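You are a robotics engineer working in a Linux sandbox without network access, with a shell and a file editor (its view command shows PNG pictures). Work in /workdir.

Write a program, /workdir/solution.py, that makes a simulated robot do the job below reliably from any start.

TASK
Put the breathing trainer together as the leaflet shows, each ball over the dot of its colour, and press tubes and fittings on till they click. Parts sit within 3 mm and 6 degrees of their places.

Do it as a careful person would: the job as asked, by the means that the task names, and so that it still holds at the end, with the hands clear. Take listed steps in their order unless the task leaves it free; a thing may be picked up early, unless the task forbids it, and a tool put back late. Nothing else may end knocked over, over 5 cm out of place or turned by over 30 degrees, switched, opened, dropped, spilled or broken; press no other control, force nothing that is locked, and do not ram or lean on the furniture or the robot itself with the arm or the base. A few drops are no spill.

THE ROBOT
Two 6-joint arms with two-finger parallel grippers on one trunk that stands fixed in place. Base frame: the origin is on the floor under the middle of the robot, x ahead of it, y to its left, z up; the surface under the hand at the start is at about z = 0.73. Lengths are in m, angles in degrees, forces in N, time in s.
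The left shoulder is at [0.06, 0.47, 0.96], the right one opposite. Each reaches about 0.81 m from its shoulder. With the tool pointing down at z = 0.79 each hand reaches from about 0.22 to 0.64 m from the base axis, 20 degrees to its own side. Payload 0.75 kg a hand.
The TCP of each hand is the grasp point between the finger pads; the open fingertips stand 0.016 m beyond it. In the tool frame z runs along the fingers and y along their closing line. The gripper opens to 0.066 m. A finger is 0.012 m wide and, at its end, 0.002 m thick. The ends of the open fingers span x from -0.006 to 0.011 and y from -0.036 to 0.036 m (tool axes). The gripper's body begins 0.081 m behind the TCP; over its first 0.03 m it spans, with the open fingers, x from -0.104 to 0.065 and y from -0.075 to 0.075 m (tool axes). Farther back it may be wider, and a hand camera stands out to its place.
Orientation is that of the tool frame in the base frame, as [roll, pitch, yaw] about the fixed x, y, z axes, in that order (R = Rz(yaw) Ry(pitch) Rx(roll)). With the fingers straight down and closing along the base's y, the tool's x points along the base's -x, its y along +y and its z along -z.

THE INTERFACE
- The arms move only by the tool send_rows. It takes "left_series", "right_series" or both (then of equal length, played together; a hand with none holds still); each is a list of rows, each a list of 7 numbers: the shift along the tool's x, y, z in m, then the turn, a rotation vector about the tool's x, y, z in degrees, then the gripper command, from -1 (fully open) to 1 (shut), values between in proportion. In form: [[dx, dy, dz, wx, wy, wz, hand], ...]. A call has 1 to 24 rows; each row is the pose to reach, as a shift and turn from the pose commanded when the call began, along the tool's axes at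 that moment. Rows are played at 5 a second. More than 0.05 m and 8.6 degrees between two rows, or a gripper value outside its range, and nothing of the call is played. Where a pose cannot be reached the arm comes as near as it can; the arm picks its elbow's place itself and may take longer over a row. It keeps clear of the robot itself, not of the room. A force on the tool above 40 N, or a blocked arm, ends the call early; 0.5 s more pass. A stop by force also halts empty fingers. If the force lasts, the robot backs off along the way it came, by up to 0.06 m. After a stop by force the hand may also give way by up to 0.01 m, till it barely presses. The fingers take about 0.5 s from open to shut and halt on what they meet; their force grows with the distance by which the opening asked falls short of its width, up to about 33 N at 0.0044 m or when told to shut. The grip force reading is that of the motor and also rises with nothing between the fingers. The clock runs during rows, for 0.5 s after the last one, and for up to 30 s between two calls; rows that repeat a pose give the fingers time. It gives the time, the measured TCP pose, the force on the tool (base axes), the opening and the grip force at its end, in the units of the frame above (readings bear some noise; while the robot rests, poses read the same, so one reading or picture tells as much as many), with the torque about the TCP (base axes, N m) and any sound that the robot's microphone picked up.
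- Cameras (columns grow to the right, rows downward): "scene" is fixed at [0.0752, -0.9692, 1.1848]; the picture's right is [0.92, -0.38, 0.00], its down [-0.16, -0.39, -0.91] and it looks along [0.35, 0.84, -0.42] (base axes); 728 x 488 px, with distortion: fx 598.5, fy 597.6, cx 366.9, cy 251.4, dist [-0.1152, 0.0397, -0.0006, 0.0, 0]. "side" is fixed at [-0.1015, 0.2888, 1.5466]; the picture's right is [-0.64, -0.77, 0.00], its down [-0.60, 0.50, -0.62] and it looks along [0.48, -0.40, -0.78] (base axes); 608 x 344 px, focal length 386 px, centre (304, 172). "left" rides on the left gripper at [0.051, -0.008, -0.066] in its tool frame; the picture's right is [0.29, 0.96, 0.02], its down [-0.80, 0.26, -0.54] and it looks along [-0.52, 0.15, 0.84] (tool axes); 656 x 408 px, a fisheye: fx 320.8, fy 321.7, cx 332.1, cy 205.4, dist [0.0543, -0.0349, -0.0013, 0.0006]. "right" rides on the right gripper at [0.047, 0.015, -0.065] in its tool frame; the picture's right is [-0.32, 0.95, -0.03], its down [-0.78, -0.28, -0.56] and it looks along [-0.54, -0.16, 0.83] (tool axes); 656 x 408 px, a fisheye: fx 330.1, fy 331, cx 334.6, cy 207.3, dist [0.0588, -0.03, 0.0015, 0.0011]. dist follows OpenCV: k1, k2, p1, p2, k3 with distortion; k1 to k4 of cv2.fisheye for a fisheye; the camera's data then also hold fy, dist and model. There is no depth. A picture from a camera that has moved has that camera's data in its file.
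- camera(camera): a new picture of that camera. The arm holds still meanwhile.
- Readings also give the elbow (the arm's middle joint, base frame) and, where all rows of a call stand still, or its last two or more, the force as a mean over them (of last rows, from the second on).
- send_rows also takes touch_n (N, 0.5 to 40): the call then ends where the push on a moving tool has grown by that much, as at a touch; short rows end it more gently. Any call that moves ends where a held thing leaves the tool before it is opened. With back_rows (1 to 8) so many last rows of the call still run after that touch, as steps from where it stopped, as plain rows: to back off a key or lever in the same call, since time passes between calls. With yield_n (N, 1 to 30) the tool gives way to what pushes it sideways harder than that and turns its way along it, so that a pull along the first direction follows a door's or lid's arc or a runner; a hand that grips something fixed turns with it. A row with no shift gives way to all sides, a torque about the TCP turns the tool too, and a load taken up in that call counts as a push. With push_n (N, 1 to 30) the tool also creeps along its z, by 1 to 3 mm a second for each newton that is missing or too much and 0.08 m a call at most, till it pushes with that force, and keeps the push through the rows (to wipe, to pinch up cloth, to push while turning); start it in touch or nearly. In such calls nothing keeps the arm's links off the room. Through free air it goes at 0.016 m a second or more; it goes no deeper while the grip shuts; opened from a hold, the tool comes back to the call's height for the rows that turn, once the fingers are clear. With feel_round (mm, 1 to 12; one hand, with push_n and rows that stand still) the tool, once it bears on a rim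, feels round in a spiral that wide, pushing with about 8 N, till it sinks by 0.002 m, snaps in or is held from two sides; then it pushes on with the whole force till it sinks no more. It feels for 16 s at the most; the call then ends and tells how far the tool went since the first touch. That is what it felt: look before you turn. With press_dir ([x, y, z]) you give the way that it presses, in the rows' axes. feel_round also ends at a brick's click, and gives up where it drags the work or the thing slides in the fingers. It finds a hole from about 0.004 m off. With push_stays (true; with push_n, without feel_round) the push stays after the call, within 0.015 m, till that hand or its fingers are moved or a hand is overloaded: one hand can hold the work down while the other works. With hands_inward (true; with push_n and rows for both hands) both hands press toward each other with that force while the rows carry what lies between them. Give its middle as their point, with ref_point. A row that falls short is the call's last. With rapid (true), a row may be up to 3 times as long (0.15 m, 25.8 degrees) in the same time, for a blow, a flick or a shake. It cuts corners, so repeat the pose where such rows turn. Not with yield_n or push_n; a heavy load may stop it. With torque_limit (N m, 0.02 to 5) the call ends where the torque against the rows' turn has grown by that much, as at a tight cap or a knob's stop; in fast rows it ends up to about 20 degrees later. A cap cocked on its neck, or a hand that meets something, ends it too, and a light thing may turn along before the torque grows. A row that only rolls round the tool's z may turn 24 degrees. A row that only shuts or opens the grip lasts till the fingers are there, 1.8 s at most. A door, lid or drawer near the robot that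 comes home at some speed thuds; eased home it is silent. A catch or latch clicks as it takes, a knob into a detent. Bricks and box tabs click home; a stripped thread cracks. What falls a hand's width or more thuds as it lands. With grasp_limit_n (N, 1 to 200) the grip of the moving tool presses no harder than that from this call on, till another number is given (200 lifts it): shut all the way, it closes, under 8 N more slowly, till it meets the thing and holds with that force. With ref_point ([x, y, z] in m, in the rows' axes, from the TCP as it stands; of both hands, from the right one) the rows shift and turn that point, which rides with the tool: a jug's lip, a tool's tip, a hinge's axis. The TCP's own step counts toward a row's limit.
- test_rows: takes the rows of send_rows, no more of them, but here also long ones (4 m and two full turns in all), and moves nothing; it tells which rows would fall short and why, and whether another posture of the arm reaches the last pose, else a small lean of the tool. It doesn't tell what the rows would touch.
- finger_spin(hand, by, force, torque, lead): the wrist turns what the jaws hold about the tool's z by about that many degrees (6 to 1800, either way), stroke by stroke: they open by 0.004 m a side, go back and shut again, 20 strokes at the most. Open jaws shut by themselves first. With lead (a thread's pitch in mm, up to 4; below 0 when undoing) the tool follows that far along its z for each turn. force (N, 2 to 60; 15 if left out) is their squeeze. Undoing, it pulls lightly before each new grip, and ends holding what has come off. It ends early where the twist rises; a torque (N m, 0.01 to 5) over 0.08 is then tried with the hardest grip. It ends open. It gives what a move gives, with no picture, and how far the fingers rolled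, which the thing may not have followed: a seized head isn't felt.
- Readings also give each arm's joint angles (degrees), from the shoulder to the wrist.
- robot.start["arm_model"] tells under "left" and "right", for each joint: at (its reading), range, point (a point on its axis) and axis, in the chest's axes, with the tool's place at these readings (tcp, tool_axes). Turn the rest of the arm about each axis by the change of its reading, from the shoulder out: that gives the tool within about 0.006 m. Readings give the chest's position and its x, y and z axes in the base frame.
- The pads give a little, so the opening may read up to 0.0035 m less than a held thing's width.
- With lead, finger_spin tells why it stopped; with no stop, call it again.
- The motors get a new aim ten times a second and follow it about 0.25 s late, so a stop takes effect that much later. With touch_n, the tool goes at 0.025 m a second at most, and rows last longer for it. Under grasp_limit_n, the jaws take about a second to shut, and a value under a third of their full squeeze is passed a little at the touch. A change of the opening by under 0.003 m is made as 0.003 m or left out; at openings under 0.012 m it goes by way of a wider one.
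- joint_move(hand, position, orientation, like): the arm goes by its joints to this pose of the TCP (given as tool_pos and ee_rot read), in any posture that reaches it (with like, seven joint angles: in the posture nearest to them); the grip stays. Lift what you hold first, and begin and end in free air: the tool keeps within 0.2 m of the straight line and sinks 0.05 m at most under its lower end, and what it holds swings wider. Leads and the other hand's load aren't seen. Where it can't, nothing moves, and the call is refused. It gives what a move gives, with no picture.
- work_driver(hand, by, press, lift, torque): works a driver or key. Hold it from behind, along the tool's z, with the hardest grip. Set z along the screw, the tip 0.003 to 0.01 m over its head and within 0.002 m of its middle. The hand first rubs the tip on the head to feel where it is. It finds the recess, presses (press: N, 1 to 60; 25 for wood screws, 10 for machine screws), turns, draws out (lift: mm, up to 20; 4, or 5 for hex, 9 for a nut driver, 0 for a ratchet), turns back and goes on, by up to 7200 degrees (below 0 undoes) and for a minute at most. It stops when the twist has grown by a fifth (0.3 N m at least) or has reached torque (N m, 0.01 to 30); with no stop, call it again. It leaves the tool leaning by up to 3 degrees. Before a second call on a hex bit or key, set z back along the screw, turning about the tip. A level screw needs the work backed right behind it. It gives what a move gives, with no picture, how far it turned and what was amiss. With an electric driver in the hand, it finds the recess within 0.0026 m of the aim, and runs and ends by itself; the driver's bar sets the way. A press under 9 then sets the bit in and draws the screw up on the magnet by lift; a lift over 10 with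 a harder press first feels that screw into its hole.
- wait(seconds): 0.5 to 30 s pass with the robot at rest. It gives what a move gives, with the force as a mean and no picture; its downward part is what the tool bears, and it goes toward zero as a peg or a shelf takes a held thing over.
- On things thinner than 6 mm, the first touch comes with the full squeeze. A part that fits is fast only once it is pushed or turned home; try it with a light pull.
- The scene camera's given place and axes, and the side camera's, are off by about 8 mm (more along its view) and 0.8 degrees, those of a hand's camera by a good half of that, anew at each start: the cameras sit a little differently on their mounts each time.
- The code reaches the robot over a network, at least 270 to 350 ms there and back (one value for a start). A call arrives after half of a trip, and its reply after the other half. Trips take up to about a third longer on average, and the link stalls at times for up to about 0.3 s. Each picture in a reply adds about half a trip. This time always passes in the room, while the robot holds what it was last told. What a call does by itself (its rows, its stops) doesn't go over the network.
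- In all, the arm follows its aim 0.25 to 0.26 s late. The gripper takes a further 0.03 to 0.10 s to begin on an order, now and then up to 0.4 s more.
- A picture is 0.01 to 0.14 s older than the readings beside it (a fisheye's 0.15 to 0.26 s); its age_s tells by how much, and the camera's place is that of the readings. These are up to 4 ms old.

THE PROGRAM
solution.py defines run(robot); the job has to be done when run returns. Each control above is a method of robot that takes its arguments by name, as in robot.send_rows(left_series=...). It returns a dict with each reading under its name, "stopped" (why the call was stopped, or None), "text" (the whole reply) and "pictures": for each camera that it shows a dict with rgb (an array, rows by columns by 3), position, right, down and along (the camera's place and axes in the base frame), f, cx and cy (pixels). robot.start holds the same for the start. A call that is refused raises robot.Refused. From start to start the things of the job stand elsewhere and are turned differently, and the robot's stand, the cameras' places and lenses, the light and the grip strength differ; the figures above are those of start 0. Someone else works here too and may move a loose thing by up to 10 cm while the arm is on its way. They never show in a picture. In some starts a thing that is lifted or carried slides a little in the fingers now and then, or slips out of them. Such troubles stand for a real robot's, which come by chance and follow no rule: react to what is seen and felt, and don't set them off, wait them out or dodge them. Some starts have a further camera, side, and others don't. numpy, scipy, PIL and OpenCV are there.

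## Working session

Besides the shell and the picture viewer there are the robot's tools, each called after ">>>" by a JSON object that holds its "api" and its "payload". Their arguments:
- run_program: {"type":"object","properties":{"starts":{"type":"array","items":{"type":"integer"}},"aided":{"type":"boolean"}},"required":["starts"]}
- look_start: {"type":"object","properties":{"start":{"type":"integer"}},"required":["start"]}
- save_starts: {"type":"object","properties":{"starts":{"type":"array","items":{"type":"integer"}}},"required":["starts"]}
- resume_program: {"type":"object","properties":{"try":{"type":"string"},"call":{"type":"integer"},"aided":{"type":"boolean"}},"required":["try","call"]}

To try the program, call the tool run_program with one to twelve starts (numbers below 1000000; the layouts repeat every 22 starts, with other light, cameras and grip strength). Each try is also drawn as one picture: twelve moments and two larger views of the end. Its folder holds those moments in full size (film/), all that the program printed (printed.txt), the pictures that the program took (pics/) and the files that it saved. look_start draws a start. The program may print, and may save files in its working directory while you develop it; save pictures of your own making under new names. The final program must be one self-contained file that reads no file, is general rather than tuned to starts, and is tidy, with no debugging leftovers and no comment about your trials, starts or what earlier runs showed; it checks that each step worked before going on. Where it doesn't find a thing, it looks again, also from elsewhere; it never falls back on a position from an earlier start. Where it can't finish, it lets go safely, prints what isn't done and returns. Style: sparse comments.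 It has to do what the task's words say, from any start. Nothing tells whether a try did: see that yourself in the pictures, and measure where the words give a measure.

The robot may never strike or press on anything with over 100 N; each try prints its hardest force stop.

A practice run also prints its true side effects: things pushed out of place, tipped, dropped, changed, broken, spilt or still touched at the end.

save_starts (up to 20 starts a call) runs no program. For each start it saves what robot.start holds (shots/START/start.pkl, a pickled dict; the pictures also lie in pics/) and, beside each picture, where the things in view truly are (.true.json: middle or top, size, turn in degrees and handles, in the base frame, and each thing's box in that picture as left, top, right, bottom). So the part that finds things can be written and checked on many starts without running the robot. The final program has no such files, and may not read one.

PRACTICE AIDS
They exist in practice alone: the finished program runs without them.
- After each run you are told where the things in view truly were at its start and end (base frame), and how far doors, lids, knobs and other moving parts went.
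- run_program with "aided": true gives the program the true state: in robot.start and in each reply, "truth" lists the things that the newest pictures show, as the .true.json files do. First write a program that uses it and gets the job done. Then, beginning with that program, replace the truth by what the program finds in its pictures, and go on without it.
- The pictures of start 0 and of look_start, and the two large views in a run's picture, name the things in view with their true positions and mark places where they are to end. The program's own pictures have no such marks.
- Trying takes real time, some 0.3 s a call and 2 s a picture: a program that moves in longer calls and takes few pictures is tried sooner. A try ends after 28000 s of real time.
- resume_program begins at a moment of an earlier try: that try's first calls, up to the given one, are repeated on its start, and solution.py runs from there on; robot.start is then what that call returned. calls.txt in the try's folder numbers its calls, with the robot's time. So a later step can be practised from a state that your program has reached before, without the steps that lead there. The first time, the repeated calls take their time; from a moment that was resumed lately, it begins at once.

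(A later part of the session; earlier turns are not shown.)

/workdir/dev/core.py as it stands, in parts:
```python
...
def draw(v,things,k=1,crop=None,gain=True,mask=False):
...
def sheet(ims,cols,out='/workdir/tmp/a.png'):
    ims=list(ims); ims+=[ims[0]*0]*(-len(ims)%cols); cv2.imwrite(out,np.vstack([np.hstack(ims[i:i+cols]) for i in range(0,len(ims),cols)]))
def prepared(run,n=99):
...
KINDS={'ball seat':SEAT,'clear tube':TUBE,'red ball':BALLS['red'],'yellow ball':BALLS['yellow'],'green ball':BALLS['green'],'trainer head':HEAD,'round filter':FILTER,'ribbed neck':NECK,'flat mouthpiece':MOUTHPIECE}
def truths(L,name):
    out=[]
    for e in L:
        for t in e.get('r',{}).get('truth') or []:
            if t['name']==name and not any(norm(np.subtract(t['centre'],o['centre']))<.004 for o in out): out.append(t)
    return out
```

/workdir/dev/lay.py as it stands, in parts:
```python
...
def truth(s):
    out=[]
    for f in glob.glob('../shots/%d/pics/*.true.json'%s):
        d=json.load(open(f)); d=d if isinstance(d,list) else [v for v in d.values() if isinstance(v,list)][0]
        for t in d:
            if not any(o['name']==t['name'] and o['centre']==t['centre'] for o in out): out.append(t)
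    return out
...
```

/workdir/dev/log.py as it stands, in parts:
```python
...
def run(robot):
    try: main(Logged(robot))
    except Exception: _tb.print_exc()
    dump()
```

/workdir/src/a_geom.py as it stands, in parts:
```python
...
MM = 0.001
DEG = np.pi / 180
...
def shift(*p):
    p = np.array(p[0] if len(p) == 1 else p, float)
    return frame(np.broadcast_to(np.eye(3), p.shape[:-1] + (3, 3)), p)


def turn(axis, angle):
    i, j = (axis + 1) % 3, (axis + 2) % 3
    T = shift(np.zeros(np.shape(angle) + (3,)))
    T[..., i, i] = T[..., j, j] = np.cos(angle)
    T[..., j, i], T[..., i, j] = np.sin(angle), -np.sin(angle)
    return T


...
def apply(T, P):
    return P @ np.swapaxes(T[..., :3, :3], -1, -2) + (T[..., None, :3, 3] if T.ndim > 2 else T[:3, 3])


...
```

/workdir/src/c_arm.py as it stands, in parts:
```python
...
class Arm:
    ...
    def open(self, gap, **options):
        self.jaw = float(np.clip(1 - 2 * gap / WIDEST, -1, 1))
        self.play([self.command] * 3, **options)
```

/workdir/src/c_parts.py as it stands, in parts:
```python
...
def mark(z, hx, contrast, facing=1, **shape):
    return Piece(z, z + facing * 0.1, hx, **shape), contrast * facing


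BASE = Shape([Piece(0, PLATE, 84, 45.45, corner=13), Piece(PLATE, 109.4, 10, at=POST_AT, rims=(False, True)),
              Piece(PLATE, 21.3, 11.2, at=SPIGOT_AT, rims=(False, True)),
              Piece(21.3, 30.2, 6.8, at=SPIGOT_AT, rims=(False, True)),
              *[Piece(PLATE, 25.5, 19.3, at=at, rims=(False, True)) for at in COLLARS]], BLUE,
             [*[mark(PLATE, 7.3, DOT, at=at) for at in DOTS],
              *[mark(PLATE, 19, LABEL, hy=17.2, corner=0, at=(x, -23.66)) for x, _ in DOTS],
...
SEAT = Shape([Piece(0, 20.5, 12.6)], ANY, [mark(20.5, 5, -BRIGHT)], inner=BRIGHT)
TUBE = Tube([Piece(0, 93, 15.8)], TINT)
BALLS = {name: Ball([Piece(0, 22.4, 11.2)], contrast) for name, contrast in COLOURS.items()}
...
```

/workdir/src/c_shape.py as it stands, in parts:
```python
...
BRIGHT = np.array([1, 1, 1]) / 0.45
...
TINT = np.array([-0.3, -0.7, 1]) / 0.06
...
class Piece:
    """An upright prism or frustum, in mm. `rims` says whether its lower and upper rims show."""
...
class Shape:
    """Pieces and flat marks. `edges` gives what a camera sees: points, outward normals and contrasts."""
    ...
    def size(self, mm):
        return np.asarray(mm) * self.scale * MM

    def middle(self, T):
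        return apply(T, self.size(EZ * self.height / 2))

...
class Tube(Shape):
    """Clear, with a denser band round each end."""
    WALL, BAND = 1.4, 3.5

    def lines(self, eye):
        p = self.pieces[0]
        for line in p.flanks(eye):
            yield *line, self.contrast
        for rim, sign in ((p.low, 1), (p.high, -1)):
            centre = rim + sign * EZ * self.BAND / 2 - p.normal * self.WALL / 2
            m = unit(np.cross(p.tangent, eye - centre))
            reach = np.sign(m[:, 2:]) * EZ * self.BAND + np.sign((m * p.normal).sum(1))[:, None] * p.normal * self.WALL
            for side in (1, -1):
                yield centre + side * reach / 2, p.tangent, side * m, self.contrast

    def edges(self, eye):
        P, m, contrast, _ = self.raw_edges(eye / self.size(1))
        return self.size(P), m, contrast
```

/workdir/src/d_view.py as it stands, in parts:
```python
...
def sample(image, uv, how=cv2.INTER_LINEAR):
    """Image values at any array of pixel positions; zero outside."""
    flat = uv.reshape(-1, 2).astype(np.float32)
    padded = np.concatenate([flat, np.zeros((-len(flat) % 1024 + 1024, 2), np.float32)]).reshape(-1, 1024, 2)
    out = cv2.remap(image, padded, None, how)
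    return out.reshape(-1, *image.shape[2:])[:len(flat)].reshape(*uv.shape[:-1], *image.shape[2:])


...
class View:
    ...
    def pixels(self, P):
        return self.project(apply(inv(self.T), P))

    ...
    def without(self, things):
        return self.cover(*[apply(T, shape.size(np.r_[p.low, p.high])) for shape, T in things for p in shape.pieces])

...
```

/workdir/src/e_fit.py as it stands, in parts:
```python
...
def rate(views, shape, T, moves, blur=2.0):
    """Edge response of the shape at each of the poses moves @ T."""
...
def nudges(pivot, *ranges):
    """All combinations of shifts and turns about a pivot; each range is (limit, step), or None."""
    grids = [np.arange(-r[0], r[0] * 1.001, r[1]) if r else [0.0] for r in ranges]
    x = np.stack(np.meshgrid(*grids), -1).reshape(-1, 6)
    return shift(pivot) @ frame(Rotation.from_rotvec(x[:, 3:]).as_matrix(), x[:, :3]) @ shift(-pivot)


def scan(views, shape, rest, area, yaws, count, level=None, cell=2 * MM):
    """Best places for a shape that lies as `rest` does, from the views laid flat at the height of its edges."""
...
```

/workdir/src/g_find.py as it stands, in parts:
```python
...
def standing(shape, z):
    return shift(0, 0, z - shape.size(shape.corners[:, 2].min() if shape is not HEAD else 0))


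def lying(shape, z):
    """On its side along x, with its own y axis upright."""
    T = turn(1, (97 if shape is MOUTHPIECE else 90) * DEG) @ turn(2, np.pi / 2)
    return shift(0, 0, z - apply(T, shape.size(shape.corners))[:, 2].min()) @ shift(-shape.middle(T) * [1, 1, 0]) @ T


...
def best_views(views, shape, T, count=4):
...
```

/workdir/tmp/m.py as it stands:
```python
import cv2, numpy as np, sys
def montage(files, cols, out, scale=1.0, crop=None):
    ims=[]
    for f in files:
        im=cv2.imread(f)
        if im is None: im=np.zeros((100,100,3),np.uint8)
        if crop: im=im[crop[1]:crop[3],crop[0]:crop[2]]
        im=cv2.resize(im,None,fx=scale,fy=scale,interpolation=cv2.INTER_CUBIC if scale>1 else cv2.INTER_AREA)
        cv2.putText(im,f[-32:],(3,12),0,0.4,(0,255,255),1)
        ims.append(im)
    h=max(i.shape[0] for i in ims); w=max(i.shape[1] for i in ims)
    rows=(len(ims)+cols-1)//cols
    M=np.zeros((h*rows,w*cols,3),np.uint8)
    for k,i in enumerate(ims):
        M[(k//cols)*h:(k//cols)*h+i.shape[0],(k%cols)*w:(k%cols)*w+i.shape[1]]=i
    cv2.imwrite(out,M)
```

View /workdir/start0/pics/000_scene.png

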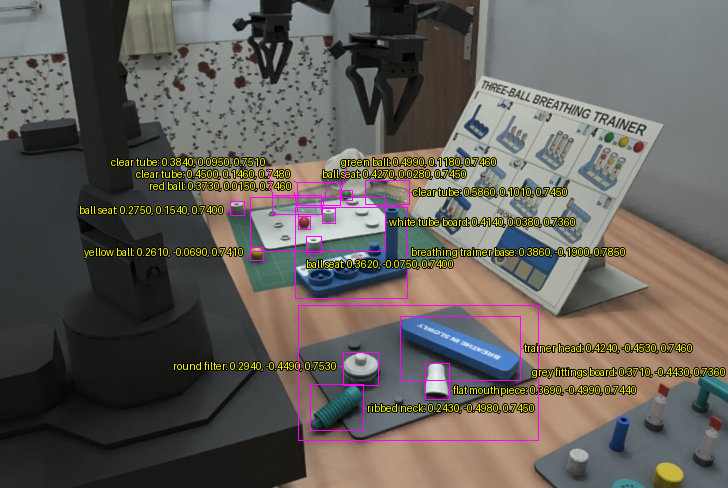

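```bash
cd /workdir/dev && python lay.py && python - <<'E'
from lay import *
for t in truth(19): print({k:v for k,v in t.items() if k!='box'})
E
```

```text
{'name': 'breathing trainer base', 'centre': [0.446, -0.083, 0.791], 'size': [0.172, 0.094, 0.113], 'yaw': 11.0, 'tilt': 0, 'foot_top_z': [0.735, 0.847]}
{'name': 'ball seat', 'centre': [0.318, 0.256, 0.745], 'size': [0.026, 0.026, 0.021], 'yaw': -56.0, 'tilt': 0, 'foot_top_z': [0.735, 0.756]}
{'name': 'red ball', 'centre': [0.308, 0.136, 0.746], 'size': [0.023, 0.023, 0.023], 'yaw': 92.0, 'tilt': 0, 'foot_top_z': [0.734, 0.757]}
{'name': 'ball seat', 'centre': [0.414, 0.254, 0.745], 'size': [0.026, 0.026, 0.021], 'yaw': 43.0, 'tilt': 0, 'foot_top_z': [0.735, 0.756]}
{'name': 'yellow ball', 'centre': [0.296, 0.029, 0.746], 'size': [0.023, 0.023, 0.023], 'yaw': 72.0, 'tilt': 0, 'foot_top_z': [0.734, 0.757]}
{'name': 'ball seat', 'centre': [0.432, 0.05, 0.751], 'size': [0.026, 0.026, 0.021], 'yaw': 148.0, 'tilt': 0, 'foot_top_z': [0.74, 0.761]}
{'name': 'green ball', 'centre': [0.471, 0.155, 0.752], 'size': [0.023, 0.023, 0.023], 'yaw': -157.0, 'tilt': 0, 'foot_top_z': [0.74, 0.763]}
{'name': 'clear tube', 'centre': [0.555, 0.174, 0.788], 'size': [0.032, 0.032, 0.096], 'yaw': 34.0, 'tilt': 0, 'foot_top_z': [0.74, 0.836]}
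{'name': 'clear tube', 'centre': [0.545, 0.112, 0.788], 'size': [0.032, 0.032, 0.096], 'yaw': -48.0, 'tilt': 0, 'foot_top_z': [0.74, 0.836]}
{'name': 'clear tube', 'centre': [0.661, 0.215, 0.751], 'size': [0.032, 0.032, 0.096], 'yaw': -124.0, 'tilt': 90, 'foot_top_z': [0.733, 0.768]}
{'name': 'trainer head', 'centre': [0.482, -0.38, 0.752], 'size': [0.166, 0.04, 0.023], 'yaw': 46.0, 'tilt': 0, 'foot_top_z': [0.74, 0.763]}
{'name': 'round filter', 'centre': [0.43, -0.268, 0.758], 'size': [0.042, 0.042, 0.036], 'yaw': -30.0, 'tilt': 0, 'foot_top_z': [0.74, 0.777]}
{'name': 'ribbed neck', 'centre': [0.276, -0.217, 0.745], 'size': [0.022, 0.022, 0.066], 'yaw': 20.0, 'tilt': 90, 'foot_top_z': [0.734, 0.757]}
{'name': 'flat mouthpiece', 'centre': [0.296, -0.441, 0.743], 'size': [0.028, 0.02, 0.044], 'yaw': -108.0, 'tilt': 97, 'foot_top_z': [0.73, 0.757]}
{'name': 'white tube board', 'centre': [0.46, 0.127, 0.741], 'size': [0.191, 0.258, 0.013], 'yaw': -100.0, 'tilt': 0, 'foot_top_z': [0.734, 0.748]}
{'name': 'muslin cloth', 'centre': [0.596, 0.359, 0.756], 'corners': [[0.517, 0.327, 0.763], [0.573, 0.25, 0.735], [0.673, 0.451, 0.742], [0.601, 0.482, 0.748]], 'top_z': 0.807, 'own_corners': [[0.618, 0.366, 0.735], [0.573, 0.25, 0.735], [0.665, 0.307, 0.735], [0.607, 0.484, 0.735]], 'lies_open': 0.25}
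```

View /workdir/tmp/a.png

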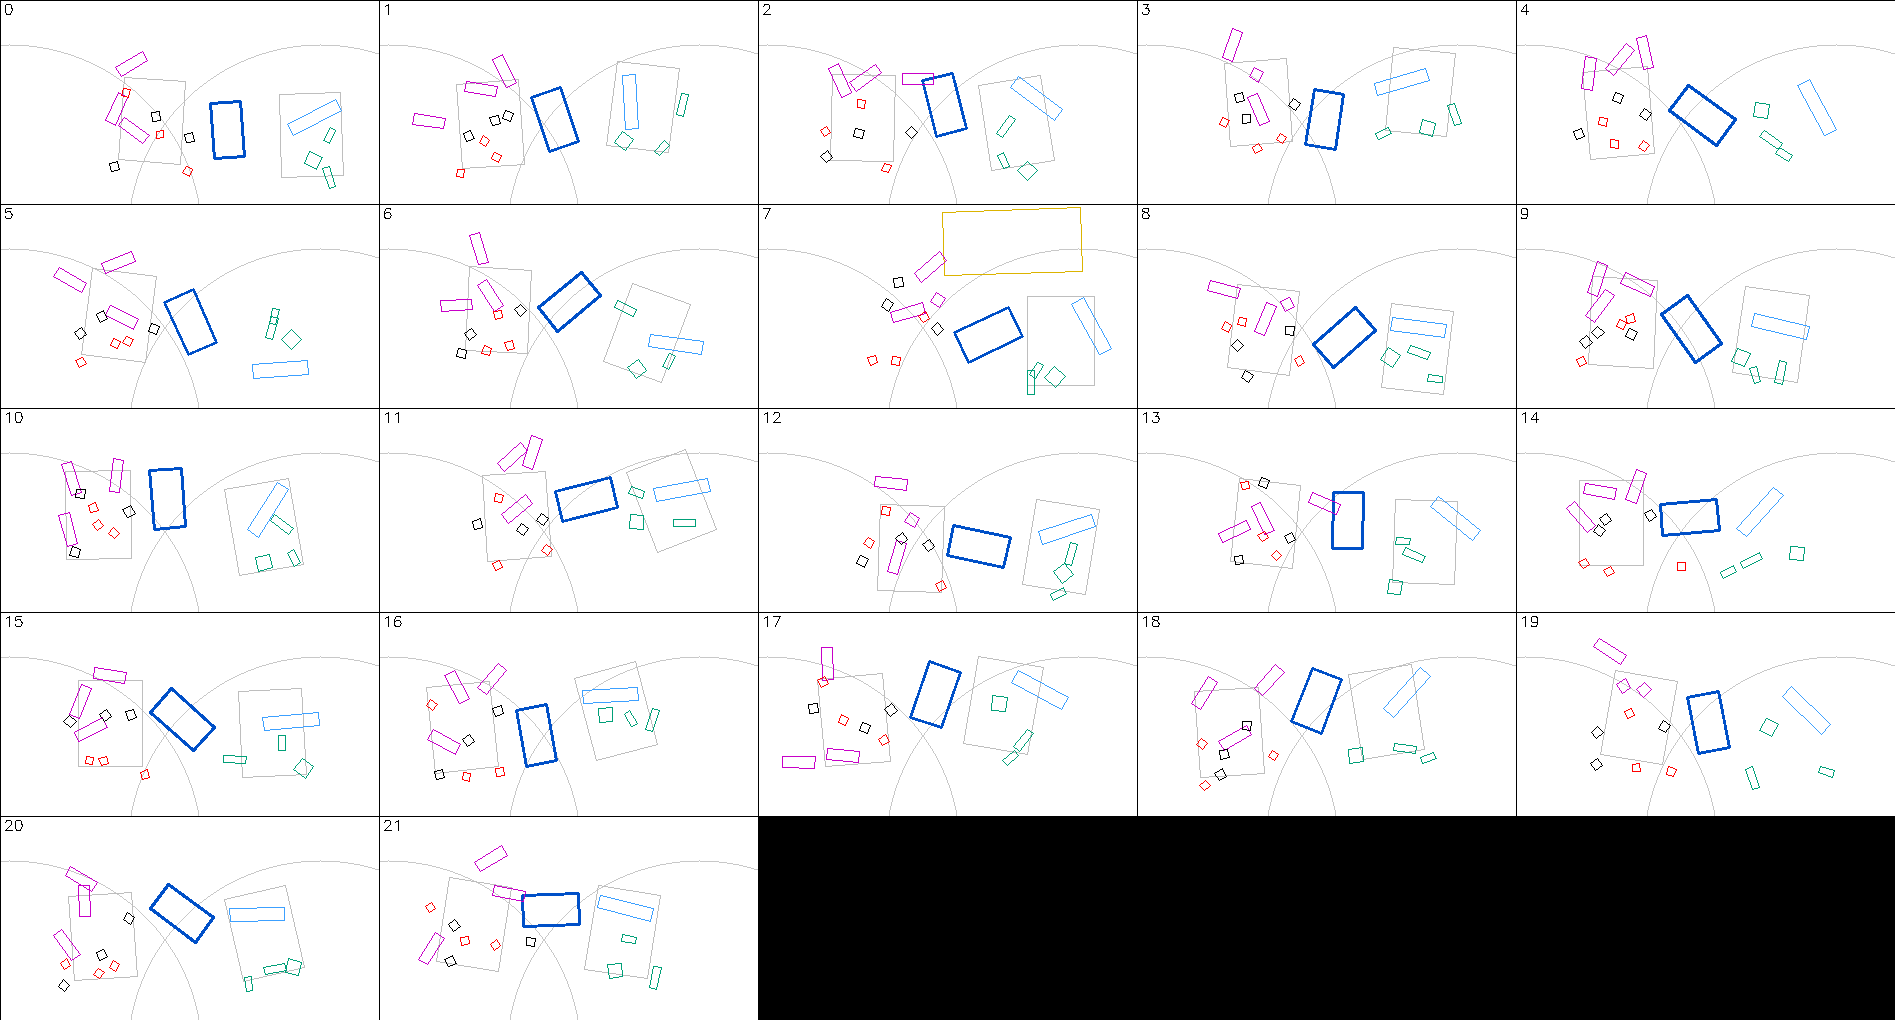

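```bash
cd /workdir/dev && cat > t4.py <<'E'
from core import *
import lay
for n in('white tube board','grey fittings board','leaflet','mat'):
    print(n)
    for s in range(0,22,3):
        T=lay.truth(s); b=[t for t in T if 'base' in t['name']][0]
        for t in T:
            if n in t['name']: print('  ',s,b['size'][0],t['name'],t['centre'],t.get('size'),t.get('yaw'))
ims=[]
for run in('009_start110','009_start113','009_start117'):
    arms,views,L,table,B=prepared(run)
    print(run,sorted({t['name'] for e in L for t in e.get('r',{}).get('truth') or []}-set(KINDS)))
    for t in truths(L,'picture leaflet')[:1]: print(t)
    ims+=[draw(views[i],[]) for i in (5,8,13)]
sheet(ims,3)
E
python t4.py
```

```text
white tube board
   0 0.168 white tube board [0.414, 0.038, 0.736] [0.186, 0.251, 0.013] -94.0
   3 0.168 white tube board [0.469, 0.132, 0.736] [0.187, 0.252, 0.013] -86.0
   6 0.169 white tube board [0.458, 0.137, 0.728] [0.188, 0.253, 0.013] -93.0
   9 0.177 white tube board [0.421, 0.176, 0.741] [0.197, 0.266, 0.014] -93.0
   12 0.174 white tube board [0.354, 0.036, 0.731] [0.194, 0.262, 0.014] -92.0
   15 0.174 white tube board [0.443, 0.166, 0.731] [0.194, 0.261, 0.014] -90.0
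   18 0.174 white tube board [0.415, 0.22, 0.746] [0.193, 0.261, 0.014] -86.0
   21 0.172 white tube board [0.452, 0.212, 0.729] [0.191, 0.257, 0.013] -99.0
grey fittings board
   0 0.168 grey fittings board [0.371, -0.443, 0.736] [0.186, 0.251, 0.012] -88.0
   3 0.168 grey fittings board [0.501, -0.358, 0.736] [0.187, 0.252, 0.012] -96.0
   6 0.169 grey fittings board [0.389, -0.312, 0.728] [0.188, 0.253, 0.012] -110.0
   9 0.177 grey fittings board [0.386, -0.273, 0.741] [0.197, 0.266, 0.013] -98.0
   12 0.174 grey fittings board [0.358, -0.418, 0.73] [0.194, 0.262, 0.013] -99.0
   15 0.174 grey fittings board [0.413, -0.325, 0.731] [0.194, 0.261, 0.013] -87.0
   18 0.174 grey fittings board [0.477, -0.257, 0.746] [0.193, 0.261, 0.013] -81.0
   21 0.172 grey fittings board [0.428, -0.238, 0.729] [0.191, 0.257, 0.012] -99.0
leaflet
mat
009_start110 ['breathing trainer base', 'breathing trainer leaflet', 'felt filter', 'grey fittings board', 'muslin cloth', 'saline vial', 'white tube board']
009_start113 ['breathing trainer base', 'breathing trainer leaflet', 'felt filter', 'grey fittings board', 'muslin cloth', 'white tube board']
009_start117 ['breathing trainer base', 'breathing trainer leaflet', 'felt filter', 'grey fittings board', 'muslin cloth', 'white tube board']
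```

View /workdir/tmp/a.png

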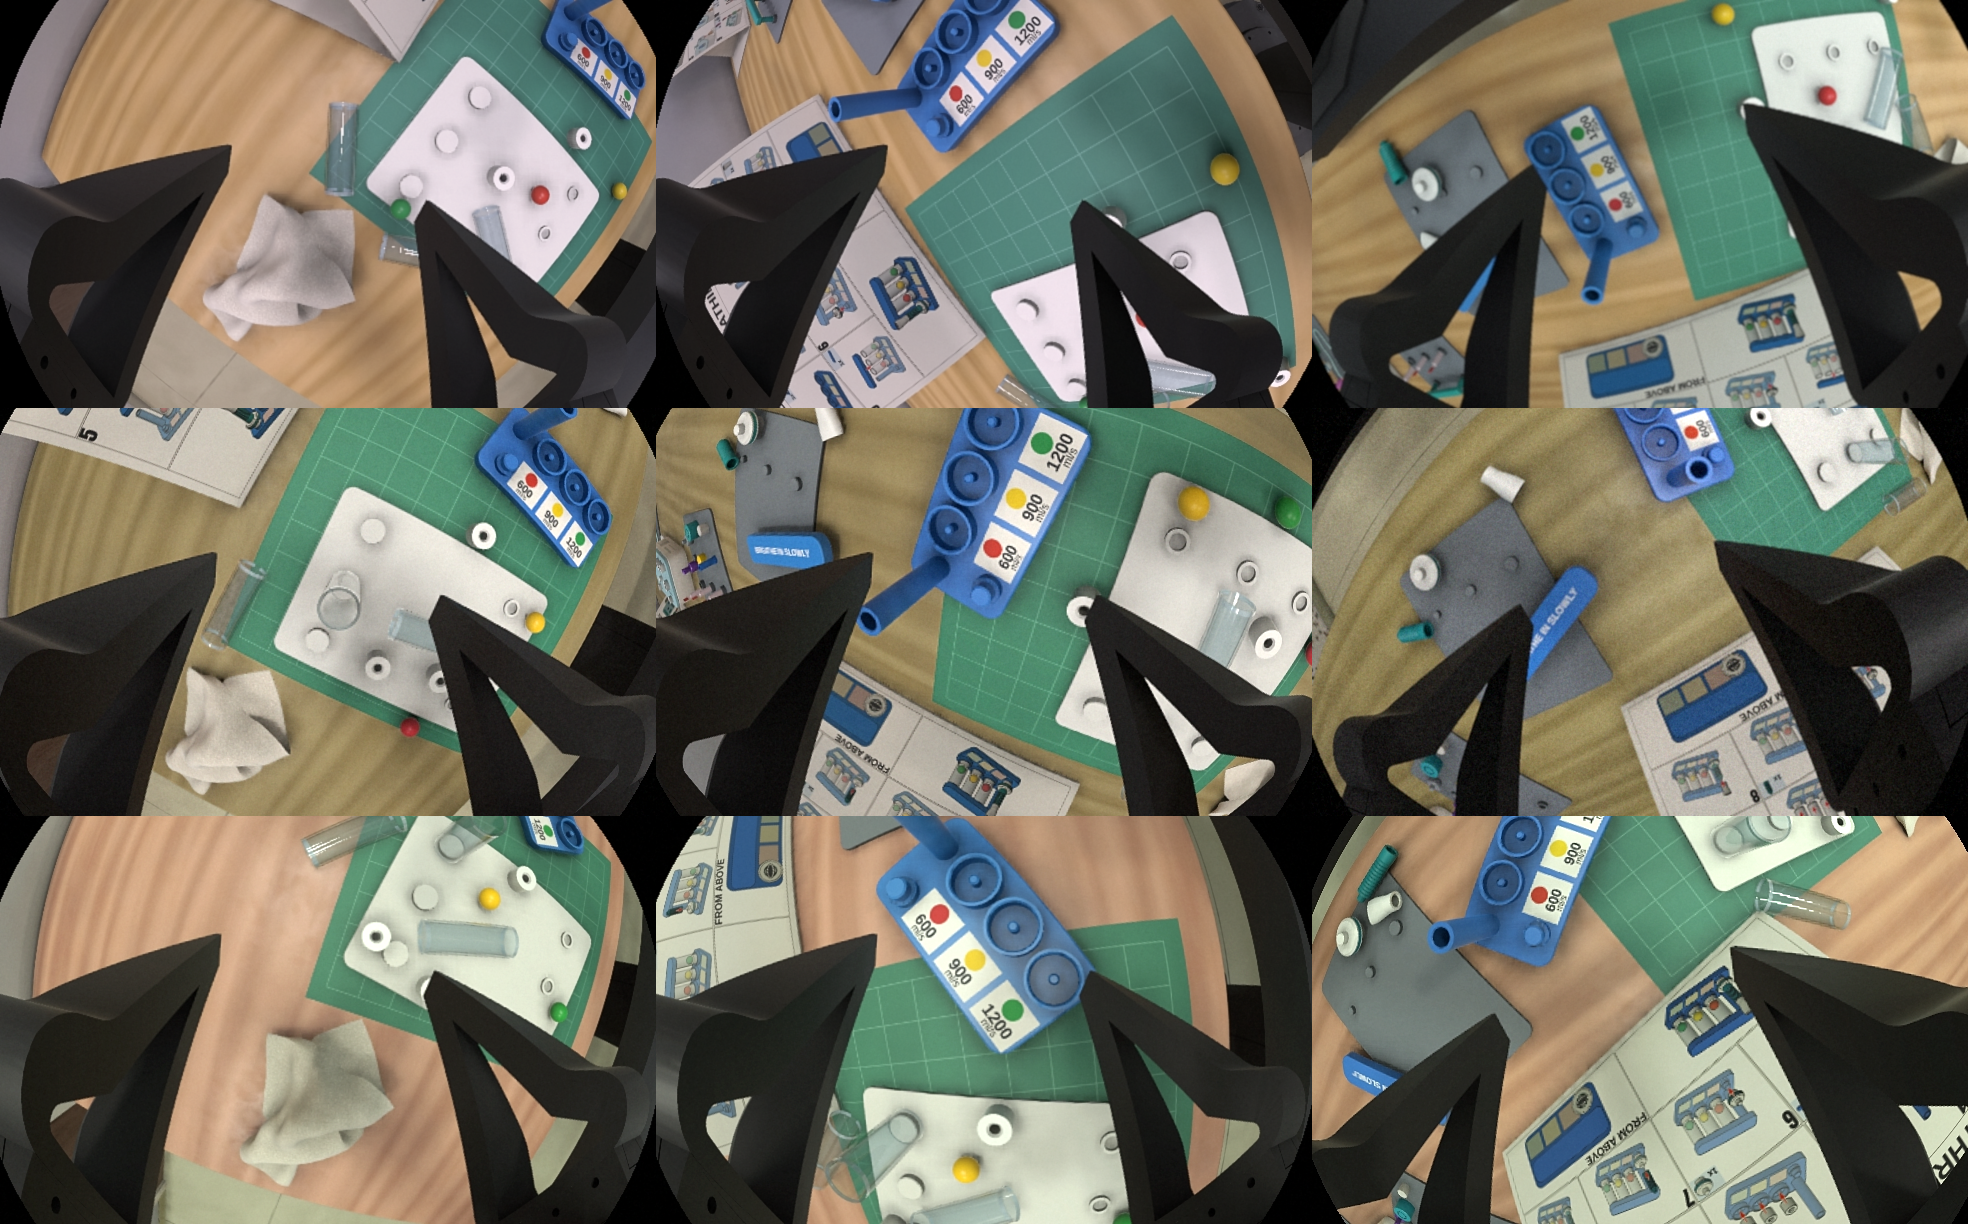

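```bash
cd /workdir/dev && cat > t4.py <<'E'
from core import *
for s in range(110,121):
    arms,views,L,table,B=prepared('009_start%d'%s); b=truths(L,'breathing trainer base')[0]
    t=truths(L,'breathing trainer leaflet'); c=truths(L,'muslin cloth')
    print(s,b['centre'],b['size'][0],[(t['centre'],t['size'],t['yaw'],t['foot_top_z']) for t in t],[(c['centre'][:2],c['top_z']) for c in c[:1]])
from m import montage
E
sed -i 's/from m import montage//' t4.py; python t4.py; cd ../tmp; python -c "
from m import *
montage(['../shots/%d/pics/000_scene.png'%s for s in (1,4,7,10,13,16)],3,'a.png',0.8)"
```

```text
110 [0.386, -0.19, 0.785] 0.168 [([0.691, -0.216, 0.862], [0.42, 0.193, 0.265], -87.0, [0.73, 0.995])] [([0.563, 0.26], 0.802)]
111 [0.418, -0.034, 0.785] 0.171 [([0.706, 0.0, 0.861], [0.42, 0.193, 0.265], -86.0, [0.729, 0.994])] [([0.52, 0.403], 0.801)]
112 [0.463, -0.065, 0.791] 0.173 [([0.701, -0.136, 0.867], [0.42, 0.193, 0.265], -93.0, [0.734, 0.999])] [([0.558, 0.412], 0.806)]
113 [0.418, -0.069, 0.785] 0.168 [([0.776, -0.093, 0.862], [0.42, 0.193, 0.265], -92.0, [0.73, 0.995])] [([0.586, 0.373], 0.802)]
114 [0.431, -0.066, 0.793] 0.176 [([0.754, -0.086, 0.868], [0.42, 0.193, 0.265], -85.0, [0.735, 1.001])] [([0.574, 0.428], 0.808)]
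115 [0.422, -0.078, 0.796] 0.175 [([0.672, -0.172, 0.871], [0.42, 0.193, 0.265], -96.0, [0.739, 1.004])] [([0.588, 0.362], 0.811)]
116 [0.484, -0.077, 0.777] 0.169 [([0.731, -0.127, 0.854], [0.42, 0.193, 0.265], -92.0, [0.722, 0.987])] [([0.613, 0.37], 0.794)]
117 [0.384, -0.198, 0.79] 0.182 [([0.666, -0.271, 0.863], [0.42, 0.193, 0.265], -88.0, [0.731, 0.996])] [([0.552, 0.268], 0.803)]
118 [0.375, -0.128, 0.785] 0.17 [([0.626, -0.183, 0.862], [0.42, 0.193, 0.265], -100.0, [0.729, 0.994])] [([0.55, 0.331], 0.802)]
119 [0.401, -0.032, 0.793] 0.177 [([0.721, -0.069, 0.867], [0.42, 0.193, 0.265], -88.0, [0.734, 1.0])] [([0.565, 0.402], 0.807)]
120 [0.505, -0.009, 0.791] 0.177 [([0.749, -0.009, 0.866], [0.42, 0.193, 0.265], -92.0, [0.733, 0.998])] [([0.584, 0.436], 0.805)]
```

View /workdir/tmp/a.png

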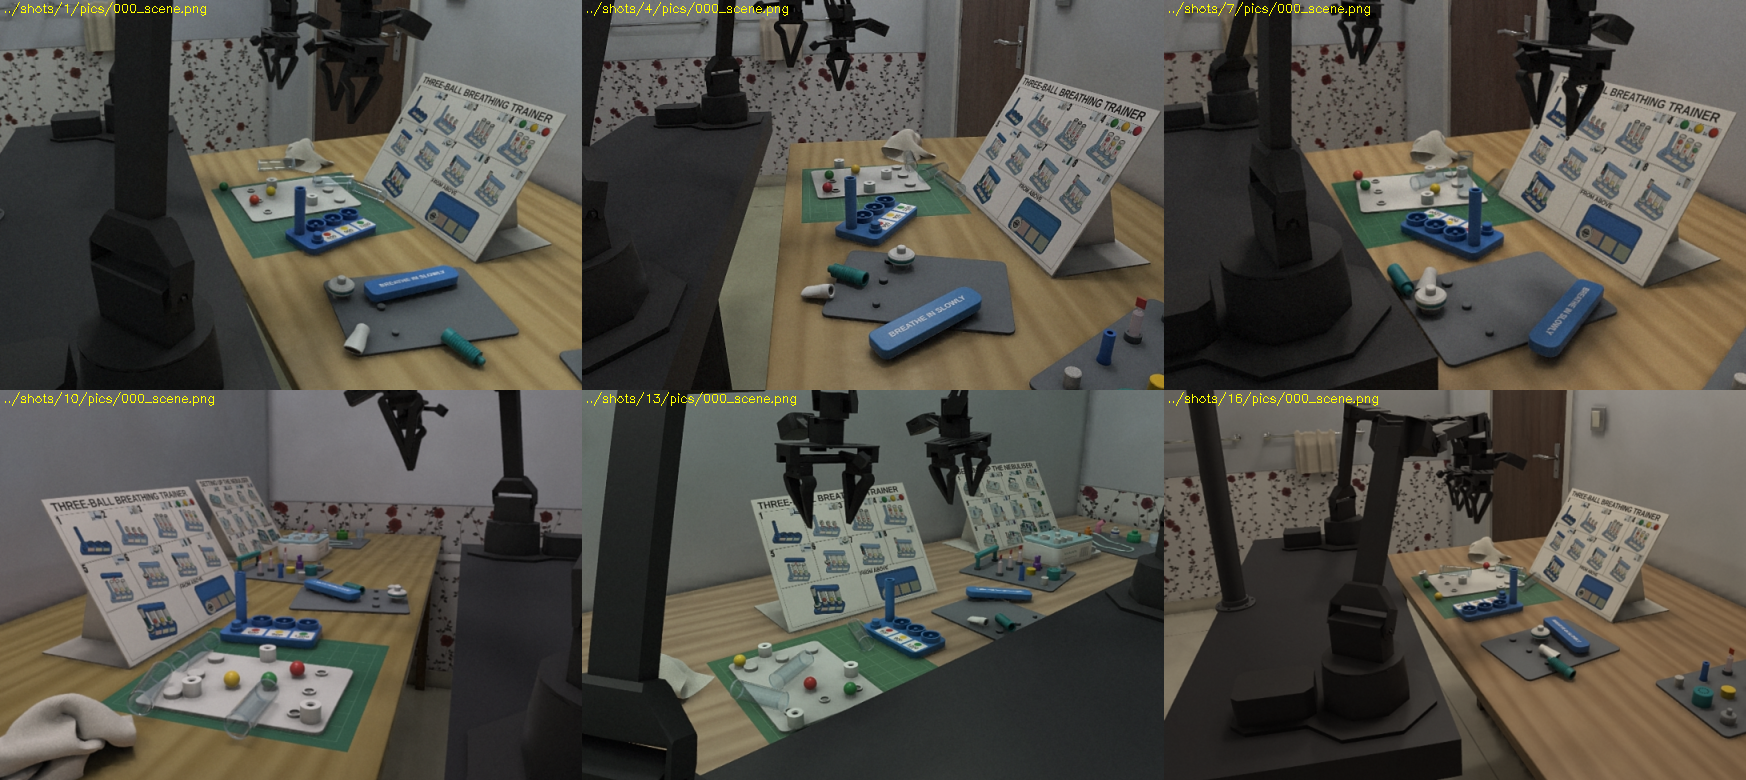

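```bash
cd /workdir/dev && cat > t4.py <<'E'
from core import *
ims=[]
for s in (117,118):
    arms,views,L,table,B=prepared('009_start%d'%s); t=truths(L,'breathing trainer leaflet')[0]
    T=shift(*t['centre'][:2],table)@turn(2,t['yaw']*DEG)@shift(0,-.0965,0)@turn(0,55*DEG)
    u,v=np.meshgrid(np.arange(-230,230,.5),np.arange(340,-20,-.5)); P=apply(T,np.stack([u,v,0*u],-1).reshape(-1,3)*MM).reshape(*u.shape,3)
    best=np.zeros(u.shape); im=np.zeros((*u.shape,3),'u1')
    for w in views:
        uv=w.pixels(P); c=sample(w.clear,uv,cv2.INTER_NEAREST).astype(float); c*=c.mean(); m=c>best; im[m]=sample(w.rgb,uv)[m][:,::-1]; best=np.maximum(best,c)
    for k in range(-200,201,50): cv2.putText(im,'|%d'%k,((k+230)*2,715),0,.4,(0,0,255))
    for k in range(0,340,50): cv2.putText(im,'_%d'%k,(0,(340-k)*2),0,.4,(0,0,255))
    ims.append(im)
sheet(ims,2)
E
python t4.py
```

```text
(no output)
```

View /workdir/tmp/a.png

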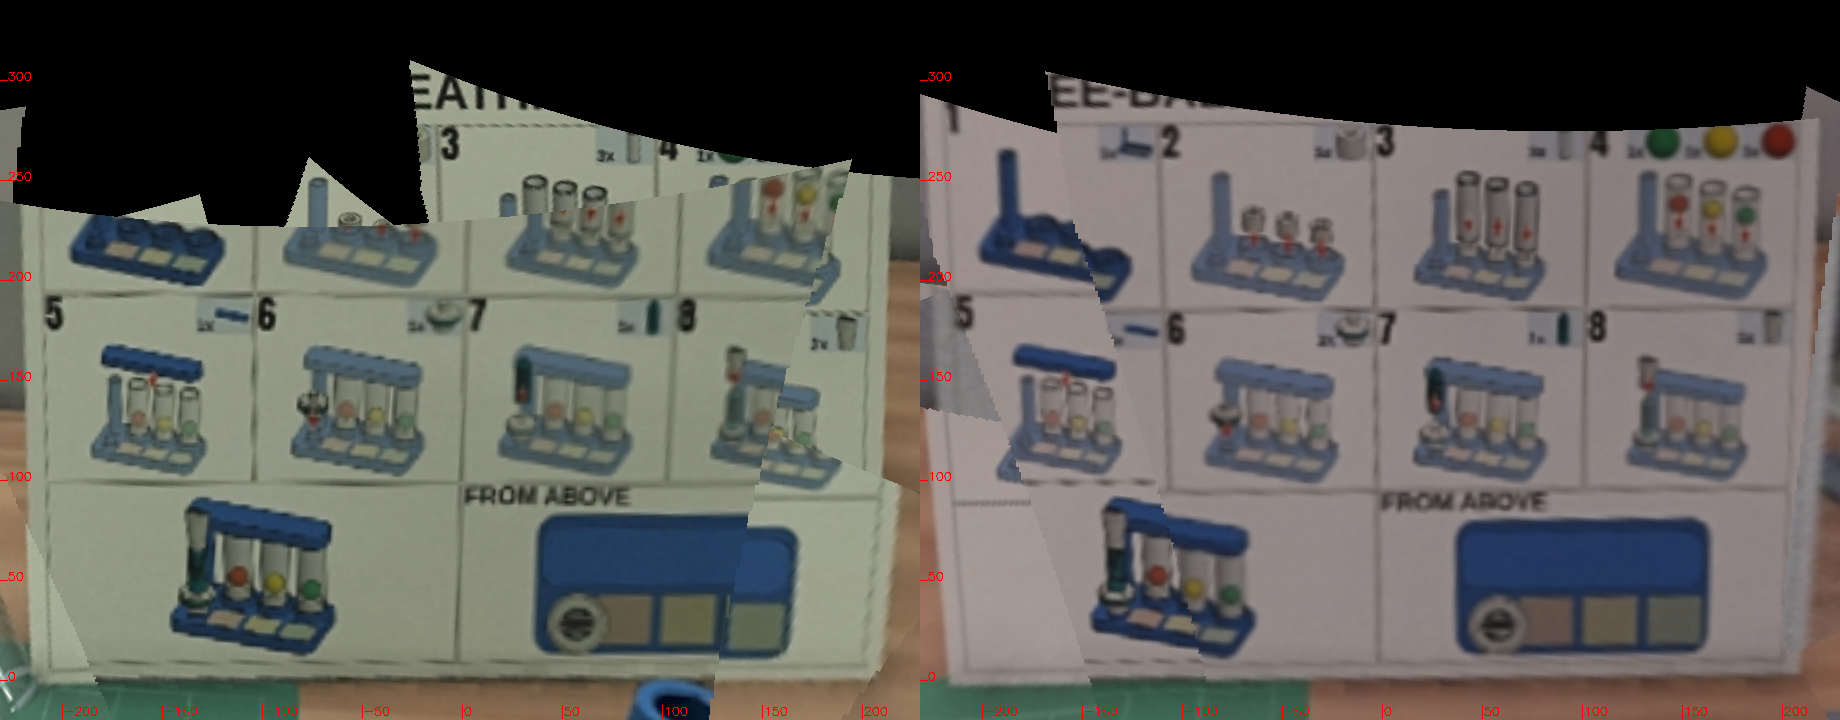

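```bash
cd /workdir && cat >> src/c_parts.py <<'E'
BOARDS = [Shape([Piece(0, 5.5, 125.5, 93, corner=10, rims=(False, True))], contrast)
          for contrast in (np.array([0.6, 0, 0.4]) / 0.3, np.array([-1, 0, 0.3]) / 0.3)]
LEAFLET = Shape([Piece(-3, 0, 210, 148.5, corner=0, rims=(False, True))], BLUE * 2,
                [mark(0, 62, BLUE, hy=33, corner=10, at=(98, -103))])
LEAFLET.scale = 1.0
E
cd dev && cat > t4.py <<'E'
from core import *
from multiprocessing import Pool
cv2.setNumThreads(1)
def one(s):
    arms,views,L,table,B=prepared('009_start%d'%s); t=truths(L,'breathing trainer leaflet')[0]; t0=time.time()
    T0=shift(.61,-.13,table)@turn(2,-np.pi/2)@turn(0,63*DEG)@shift(0,.1485,0)
    moves=nudges(T0[:3,3],(.12,.01),(.2,.0125),None,None,None,(12*DEG,4*DEG))
    vs=[v for v in views if v.tag!='survey' or 1]
    T=moves[rate(vs,LEAFLET,T0,moves,6.).argmax()]@T0
    f=Fit(vs,LEAFLET,T,[.02,.02,.003,.3*DEG,3*DEG,4*DEG],(9,6,4,3)); e=apply(f.T,np.array([0,-.1485,0])); et=apply(shift(t['centre'])@turn(2,t['yaw']*DEG),np.array([0,-.0965,-.132]))
    out='%d leaf %.2f'%(s,f.score)+str((e-et)*1000)+' lean %.1f t %.1f'%(np.arcsin(f.T[2,2])/DEG,time.time()-t0); th=[(LEAFLET,f.T)]
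    for sh,n,area in zip(BOARDS,('white tube board','grey fittings board'),(((.3,.55),(-.05,.3)),((.3,.58),(-.5,-.15)))):
        Ts=scan(views,sh,shift(0,0,table),area,np.arange(60,120,2)*DEG,3,cell=3*MM)
        f=max([Fit(views,sh,T,[.01,.01,.001,.2*DEG,.2*DEG,3*DEG],(5,3,2)) for T in Ts],key=lambda f:f.score); t=truths(L,n)[0]
        out+=' | %.2f '%f.score+str((f.T[:2,3]-t['centre'][:2])*1000); th.append((sh,f.T))
    print(out+' t %.1f'%(time.time()-t0)); return [draw(views[i],th) for i in (8,13)]
R=Pool(2).map(one,range(110,121)); sheet(R[7]+R[8],2)
E
OMP_NUM_THREADS=1 python t4.py
```

```text
110 leaf 0.66[-1.69 -6.14  4.46] lean 30.9 t 3.0 | 0.47 [-29.11  29.33] | 0.26 [28.53 28.45] t 3.8
111 leaf 0.54[-0.11  5.1   5.62] lean 30.2 t 3.0 | 0.45 [29.6  39.46] | 0.43 [-35.5  -22.75] t 3.8
116 leaf 0.61[-0.7   4.7   7.59] lean 29.9 t 3.1 | 0.44 [32.56 34.09] | 0.31 [ 21.7  -36.33] t 3.9
117 leaf 0.55[-2.49  1.55  4.1 ] lean 31.0 t 3.0 | 0.44 [37.74 27.03] | 0.39 [ 35.77 -31.76] t 3.8
120 leaf 0.61[-4.21 -5.06  4.14] lean 30.2 t 3.0 | 0.42 [-37.82  28.88] | 0.41 [ 35.61 -29.14] t 3.7
```

```bash
cd /workdir/dev && cat > t5.py <<'E'
from core import *
ims=[]
for s in (111,112,115,119):
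    arms,views,L,table,B=prepared('009_start%d'%s); vs=[v for v in views if v.arm.side=='left']
    for t in truths(L,'clear tube'):
        if t['tilt']<60: continue
        c=np.array(t['centre'])+[0,0,.0018]; v=best_views(vs,TUBE,shift(c-[0,0,.046]))[0]
        u,w=np.meshgrid(np.arange(-65,65,.5),np.arange(-30,30,.5)); best=None
        for yaw in t['yaw']*DEG+np.array([0,np.pi/2]):
            P=apply(shift(c)@turn(2,yaw),np.stack([u,w,0*u],-1).reshape(-1,3)*MM).reshape(*u.shape,3)
            im=sample(v.rgb,v.pixels(P),cv2.INTER_CUBIC).astype('f'); f=np.log(im+8)@TINT; sc=f[40:80,50:210].mean()-.5*(f[:15,50:210].mean()+f[-15:,50:210].mean())
            if best is None or sc>best[0]: best=(sc,im)
        im=best[1]; Lg=np.log(im+8); g=np.zeros((120,200,3),'u1')+255
        pr=np.median(Lg[:,70:190],1); 
        for f,col,k in((pr.mean(1),(0,0,0),200),(pr@TINT*.06,(255,0,0),400)):
            f=f-f[:10].mean(); cv2.polylines(g,[np.c_[100+f*k,np.arange(120)].astype(int)],False,col)
        cv2.line(g,(100,0),(100,120),(200,200,200))
        ims.append(np.hstack([np.clip(im[...,::-1]*230/np.percentile(v.rgb,98),0,255).astype('u1'),g]))
sheet(ims,3)
E
python t5.py
```

```text
(no output)
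```

View /workdir/tmp/a.png

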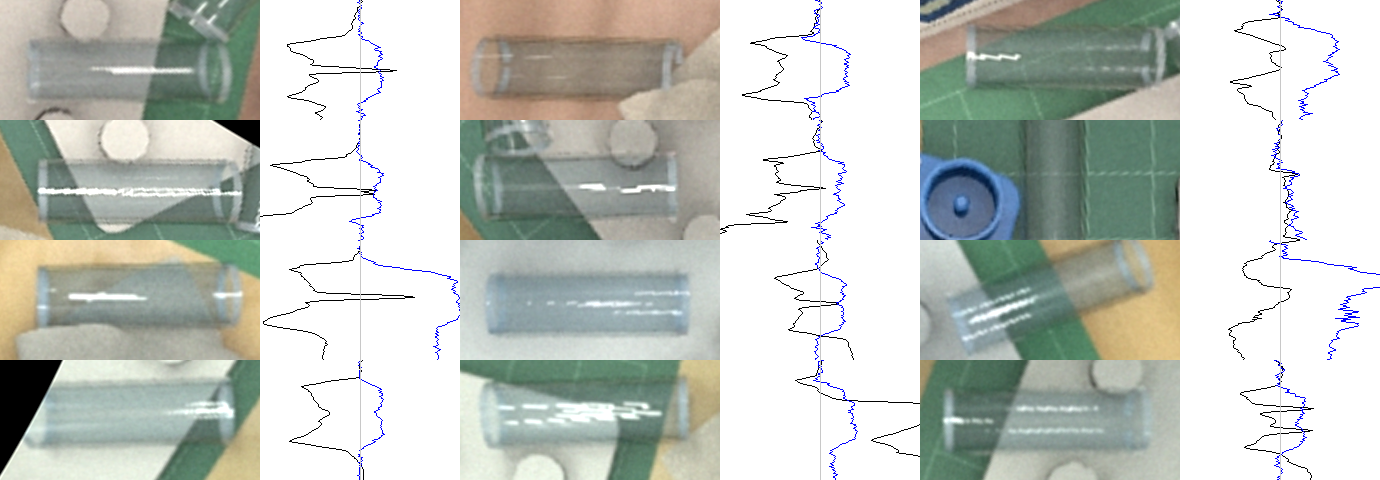

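```bash
cd /workdir && python - <<'E'
import re
p='src/c_shape.py'; s=open(p).read()
s=s.replace("yield centre + side * reach / 2, p.tangent, side * m, self.contrast","yield centre + side * reach / 2, p.tangent, side * m, self.inner")
s=s.replace('"""Clear, with a denser band round each end."""','"""Clear, dark at its flanks, with a denser band round each end."""')
open(p,'w').write(s)
p='src/c_parts.py'; s=open(p).read()
s=s.replace("TUBE = Tube([Piece(0, 93, 15.8)], TINT)","TUBE = Tube([Piece(0, 93, 15.8)], -2 * BRIGHT)\nTUBE_CORE = Shape([Piece(1, 92, 13.5)], TINT, inner=None)")
open(p,'w').write(s)
E
cd dev && cat > t6.py <<'E'
from core import *
from multiprocessing import Pool
cv2.setNumThreads(1)
def one(run):
    arms,views,L,table,B=prepared(run); vs=[v.without([(BASE,B)]) for v in views if v.arm.side=='left']; tr=truths(L,'clear tube'); t0=time.time()
    z=table+BOARD/2; R=[]; I=np.eye(4)[None]
    C=[('L',T) for T in scan(vs,TUBE_CORE,lying(TUBE,z),LEFT_AREA,np.arange(0,180,6)*DEG,10,cell=3*MM)]
    C+=[('D',T) for T in scan(vs,TUBE,lying(TUBE,z),LEFT_AREA,np.arange(0,180,6)*DEG,10)]
    C+=[('S',T) for T in scan(vs,TUBE,standing(TUBE,z),LEFT_AREA,[0.],10,z+TUBE.size(91))]
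    for k,(tag,T) in enumerate(C):
        near=best_views(vs,TUBE,T)
        if not near: continue
        f=Fit(near,TUBE,T,RESTING,(5,4,3,2,2)); d=[norm(TUBE.middle(f.T)-t['centre']) for t in tr]
        R.append((tag+str(k%10),f.score,rate(near,TUBE_CORE,f.T,I,3.5)[0],min(d),int(np.argmin(d)),f,near[0]))
    out=run[-3:]; ims=[]
    for i,t in enumerate(tr):
        m=sorted([r for r in R if r[4]==i and r[3]<.012],key=lambda r:-r[1]-r[2])
        out+=' | %d '%t['tilt']+(','.join(r[0] for r in m)+' %d+%d e%.0f'%(100*m[0][1],100*m[0][2],m[0][3]*1000) if m else 'MISS')
        if m: ims.append(draw(m[0][6],[(TUBE,m[0][5].T)],2,260))
    b=sorted([r for r in R if r[3]>.03],key=lambda r:-r[1]-r[2])
    return out+' || '+' '.join('%s %d+%d'%(r[0],100*r[1],100*r[2]) for r in b[:2]+[r for r in b if r[0][0]=='S'][:1])+' t%.0f'%(time.time()-t0),ims
R=Pool(2).map(one,['009_start%d'%s for s in range(110,121)])
for r in R: print(r[0])
sheet([i for r in R for i in r[1]][:28],7)
E
OMP_NUM_THREADS=1 python t6.py
```

```text
110 | 86 D1,L0 38+55 e5 | 90 L2,D0 47+58 e4 | 90 D3,L1 45+62 e10 || L5 22+57 L7 23+51 S6 19+35 t1
111 | 90 L4 42+53 e6 | 90 D8,L0 45+68 e10 | 90 L3 45+55 e6 || L5 31+47 L6 28+49 S0 27+33 t1
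112 | 90 L0 53+48 e7 | 90 L3,D8 42+47 e6 | 90 D1 41+31 e10 || L7 25+50 L5 18+49 S9 25+34 t1
113 | 90 L3,D5 40+52 e3 | 0 S5 36+20 e3 | 90 L0 54+60 e2 || S0 31+47 S4 22+51 S0 31+47 t1
114 | 90 L1 43+64 e4 | 86 L0 34+49 e7 | 90 L4 47+56 e4 || L5 39+56 L9 22+56 S0 27+13 t1
115 | 90 L2,D3 50+81 e4 | 90 L4,D8 44+66 e3 | 94 L0,L1,D4 42+81 e4 || D2 39+39 L5 20+55 S0 15+31 t1
116 | 90 L0 37+77 e9 | 90 L3 38+61 e5 | 90 L1 43+77 e10 || L2 18+65 L6 23+58 S5 24+39 t1
117 | 90 D4,L0 46+48 e5 | 90 D0,L1 46+58 e5 | 0 S7,S4 35+34 e9 || L5 22+65 L4 23+56 S0 18+8 t1
118 | 90 L0 33+51 e2 | 90 L1,D1 36+56 e3 | 0 S4 36+30 e3 || L2 32+49 D7 30+50 S8 16+16 t1
119 | 90 D3,L0 46+66 e4 | 90 L1 35+60 e7 | 90 L2,D2 42+57 e4 || S0 24+50 L8 23+50 S0 24+50 t1
120 | 90 L5 42+59 e5 | 90 L0,D1 43+68 e4 | 90 L3 37+61 e5 || D2 34+48 L8 29+53 S6 15+39 t1
```

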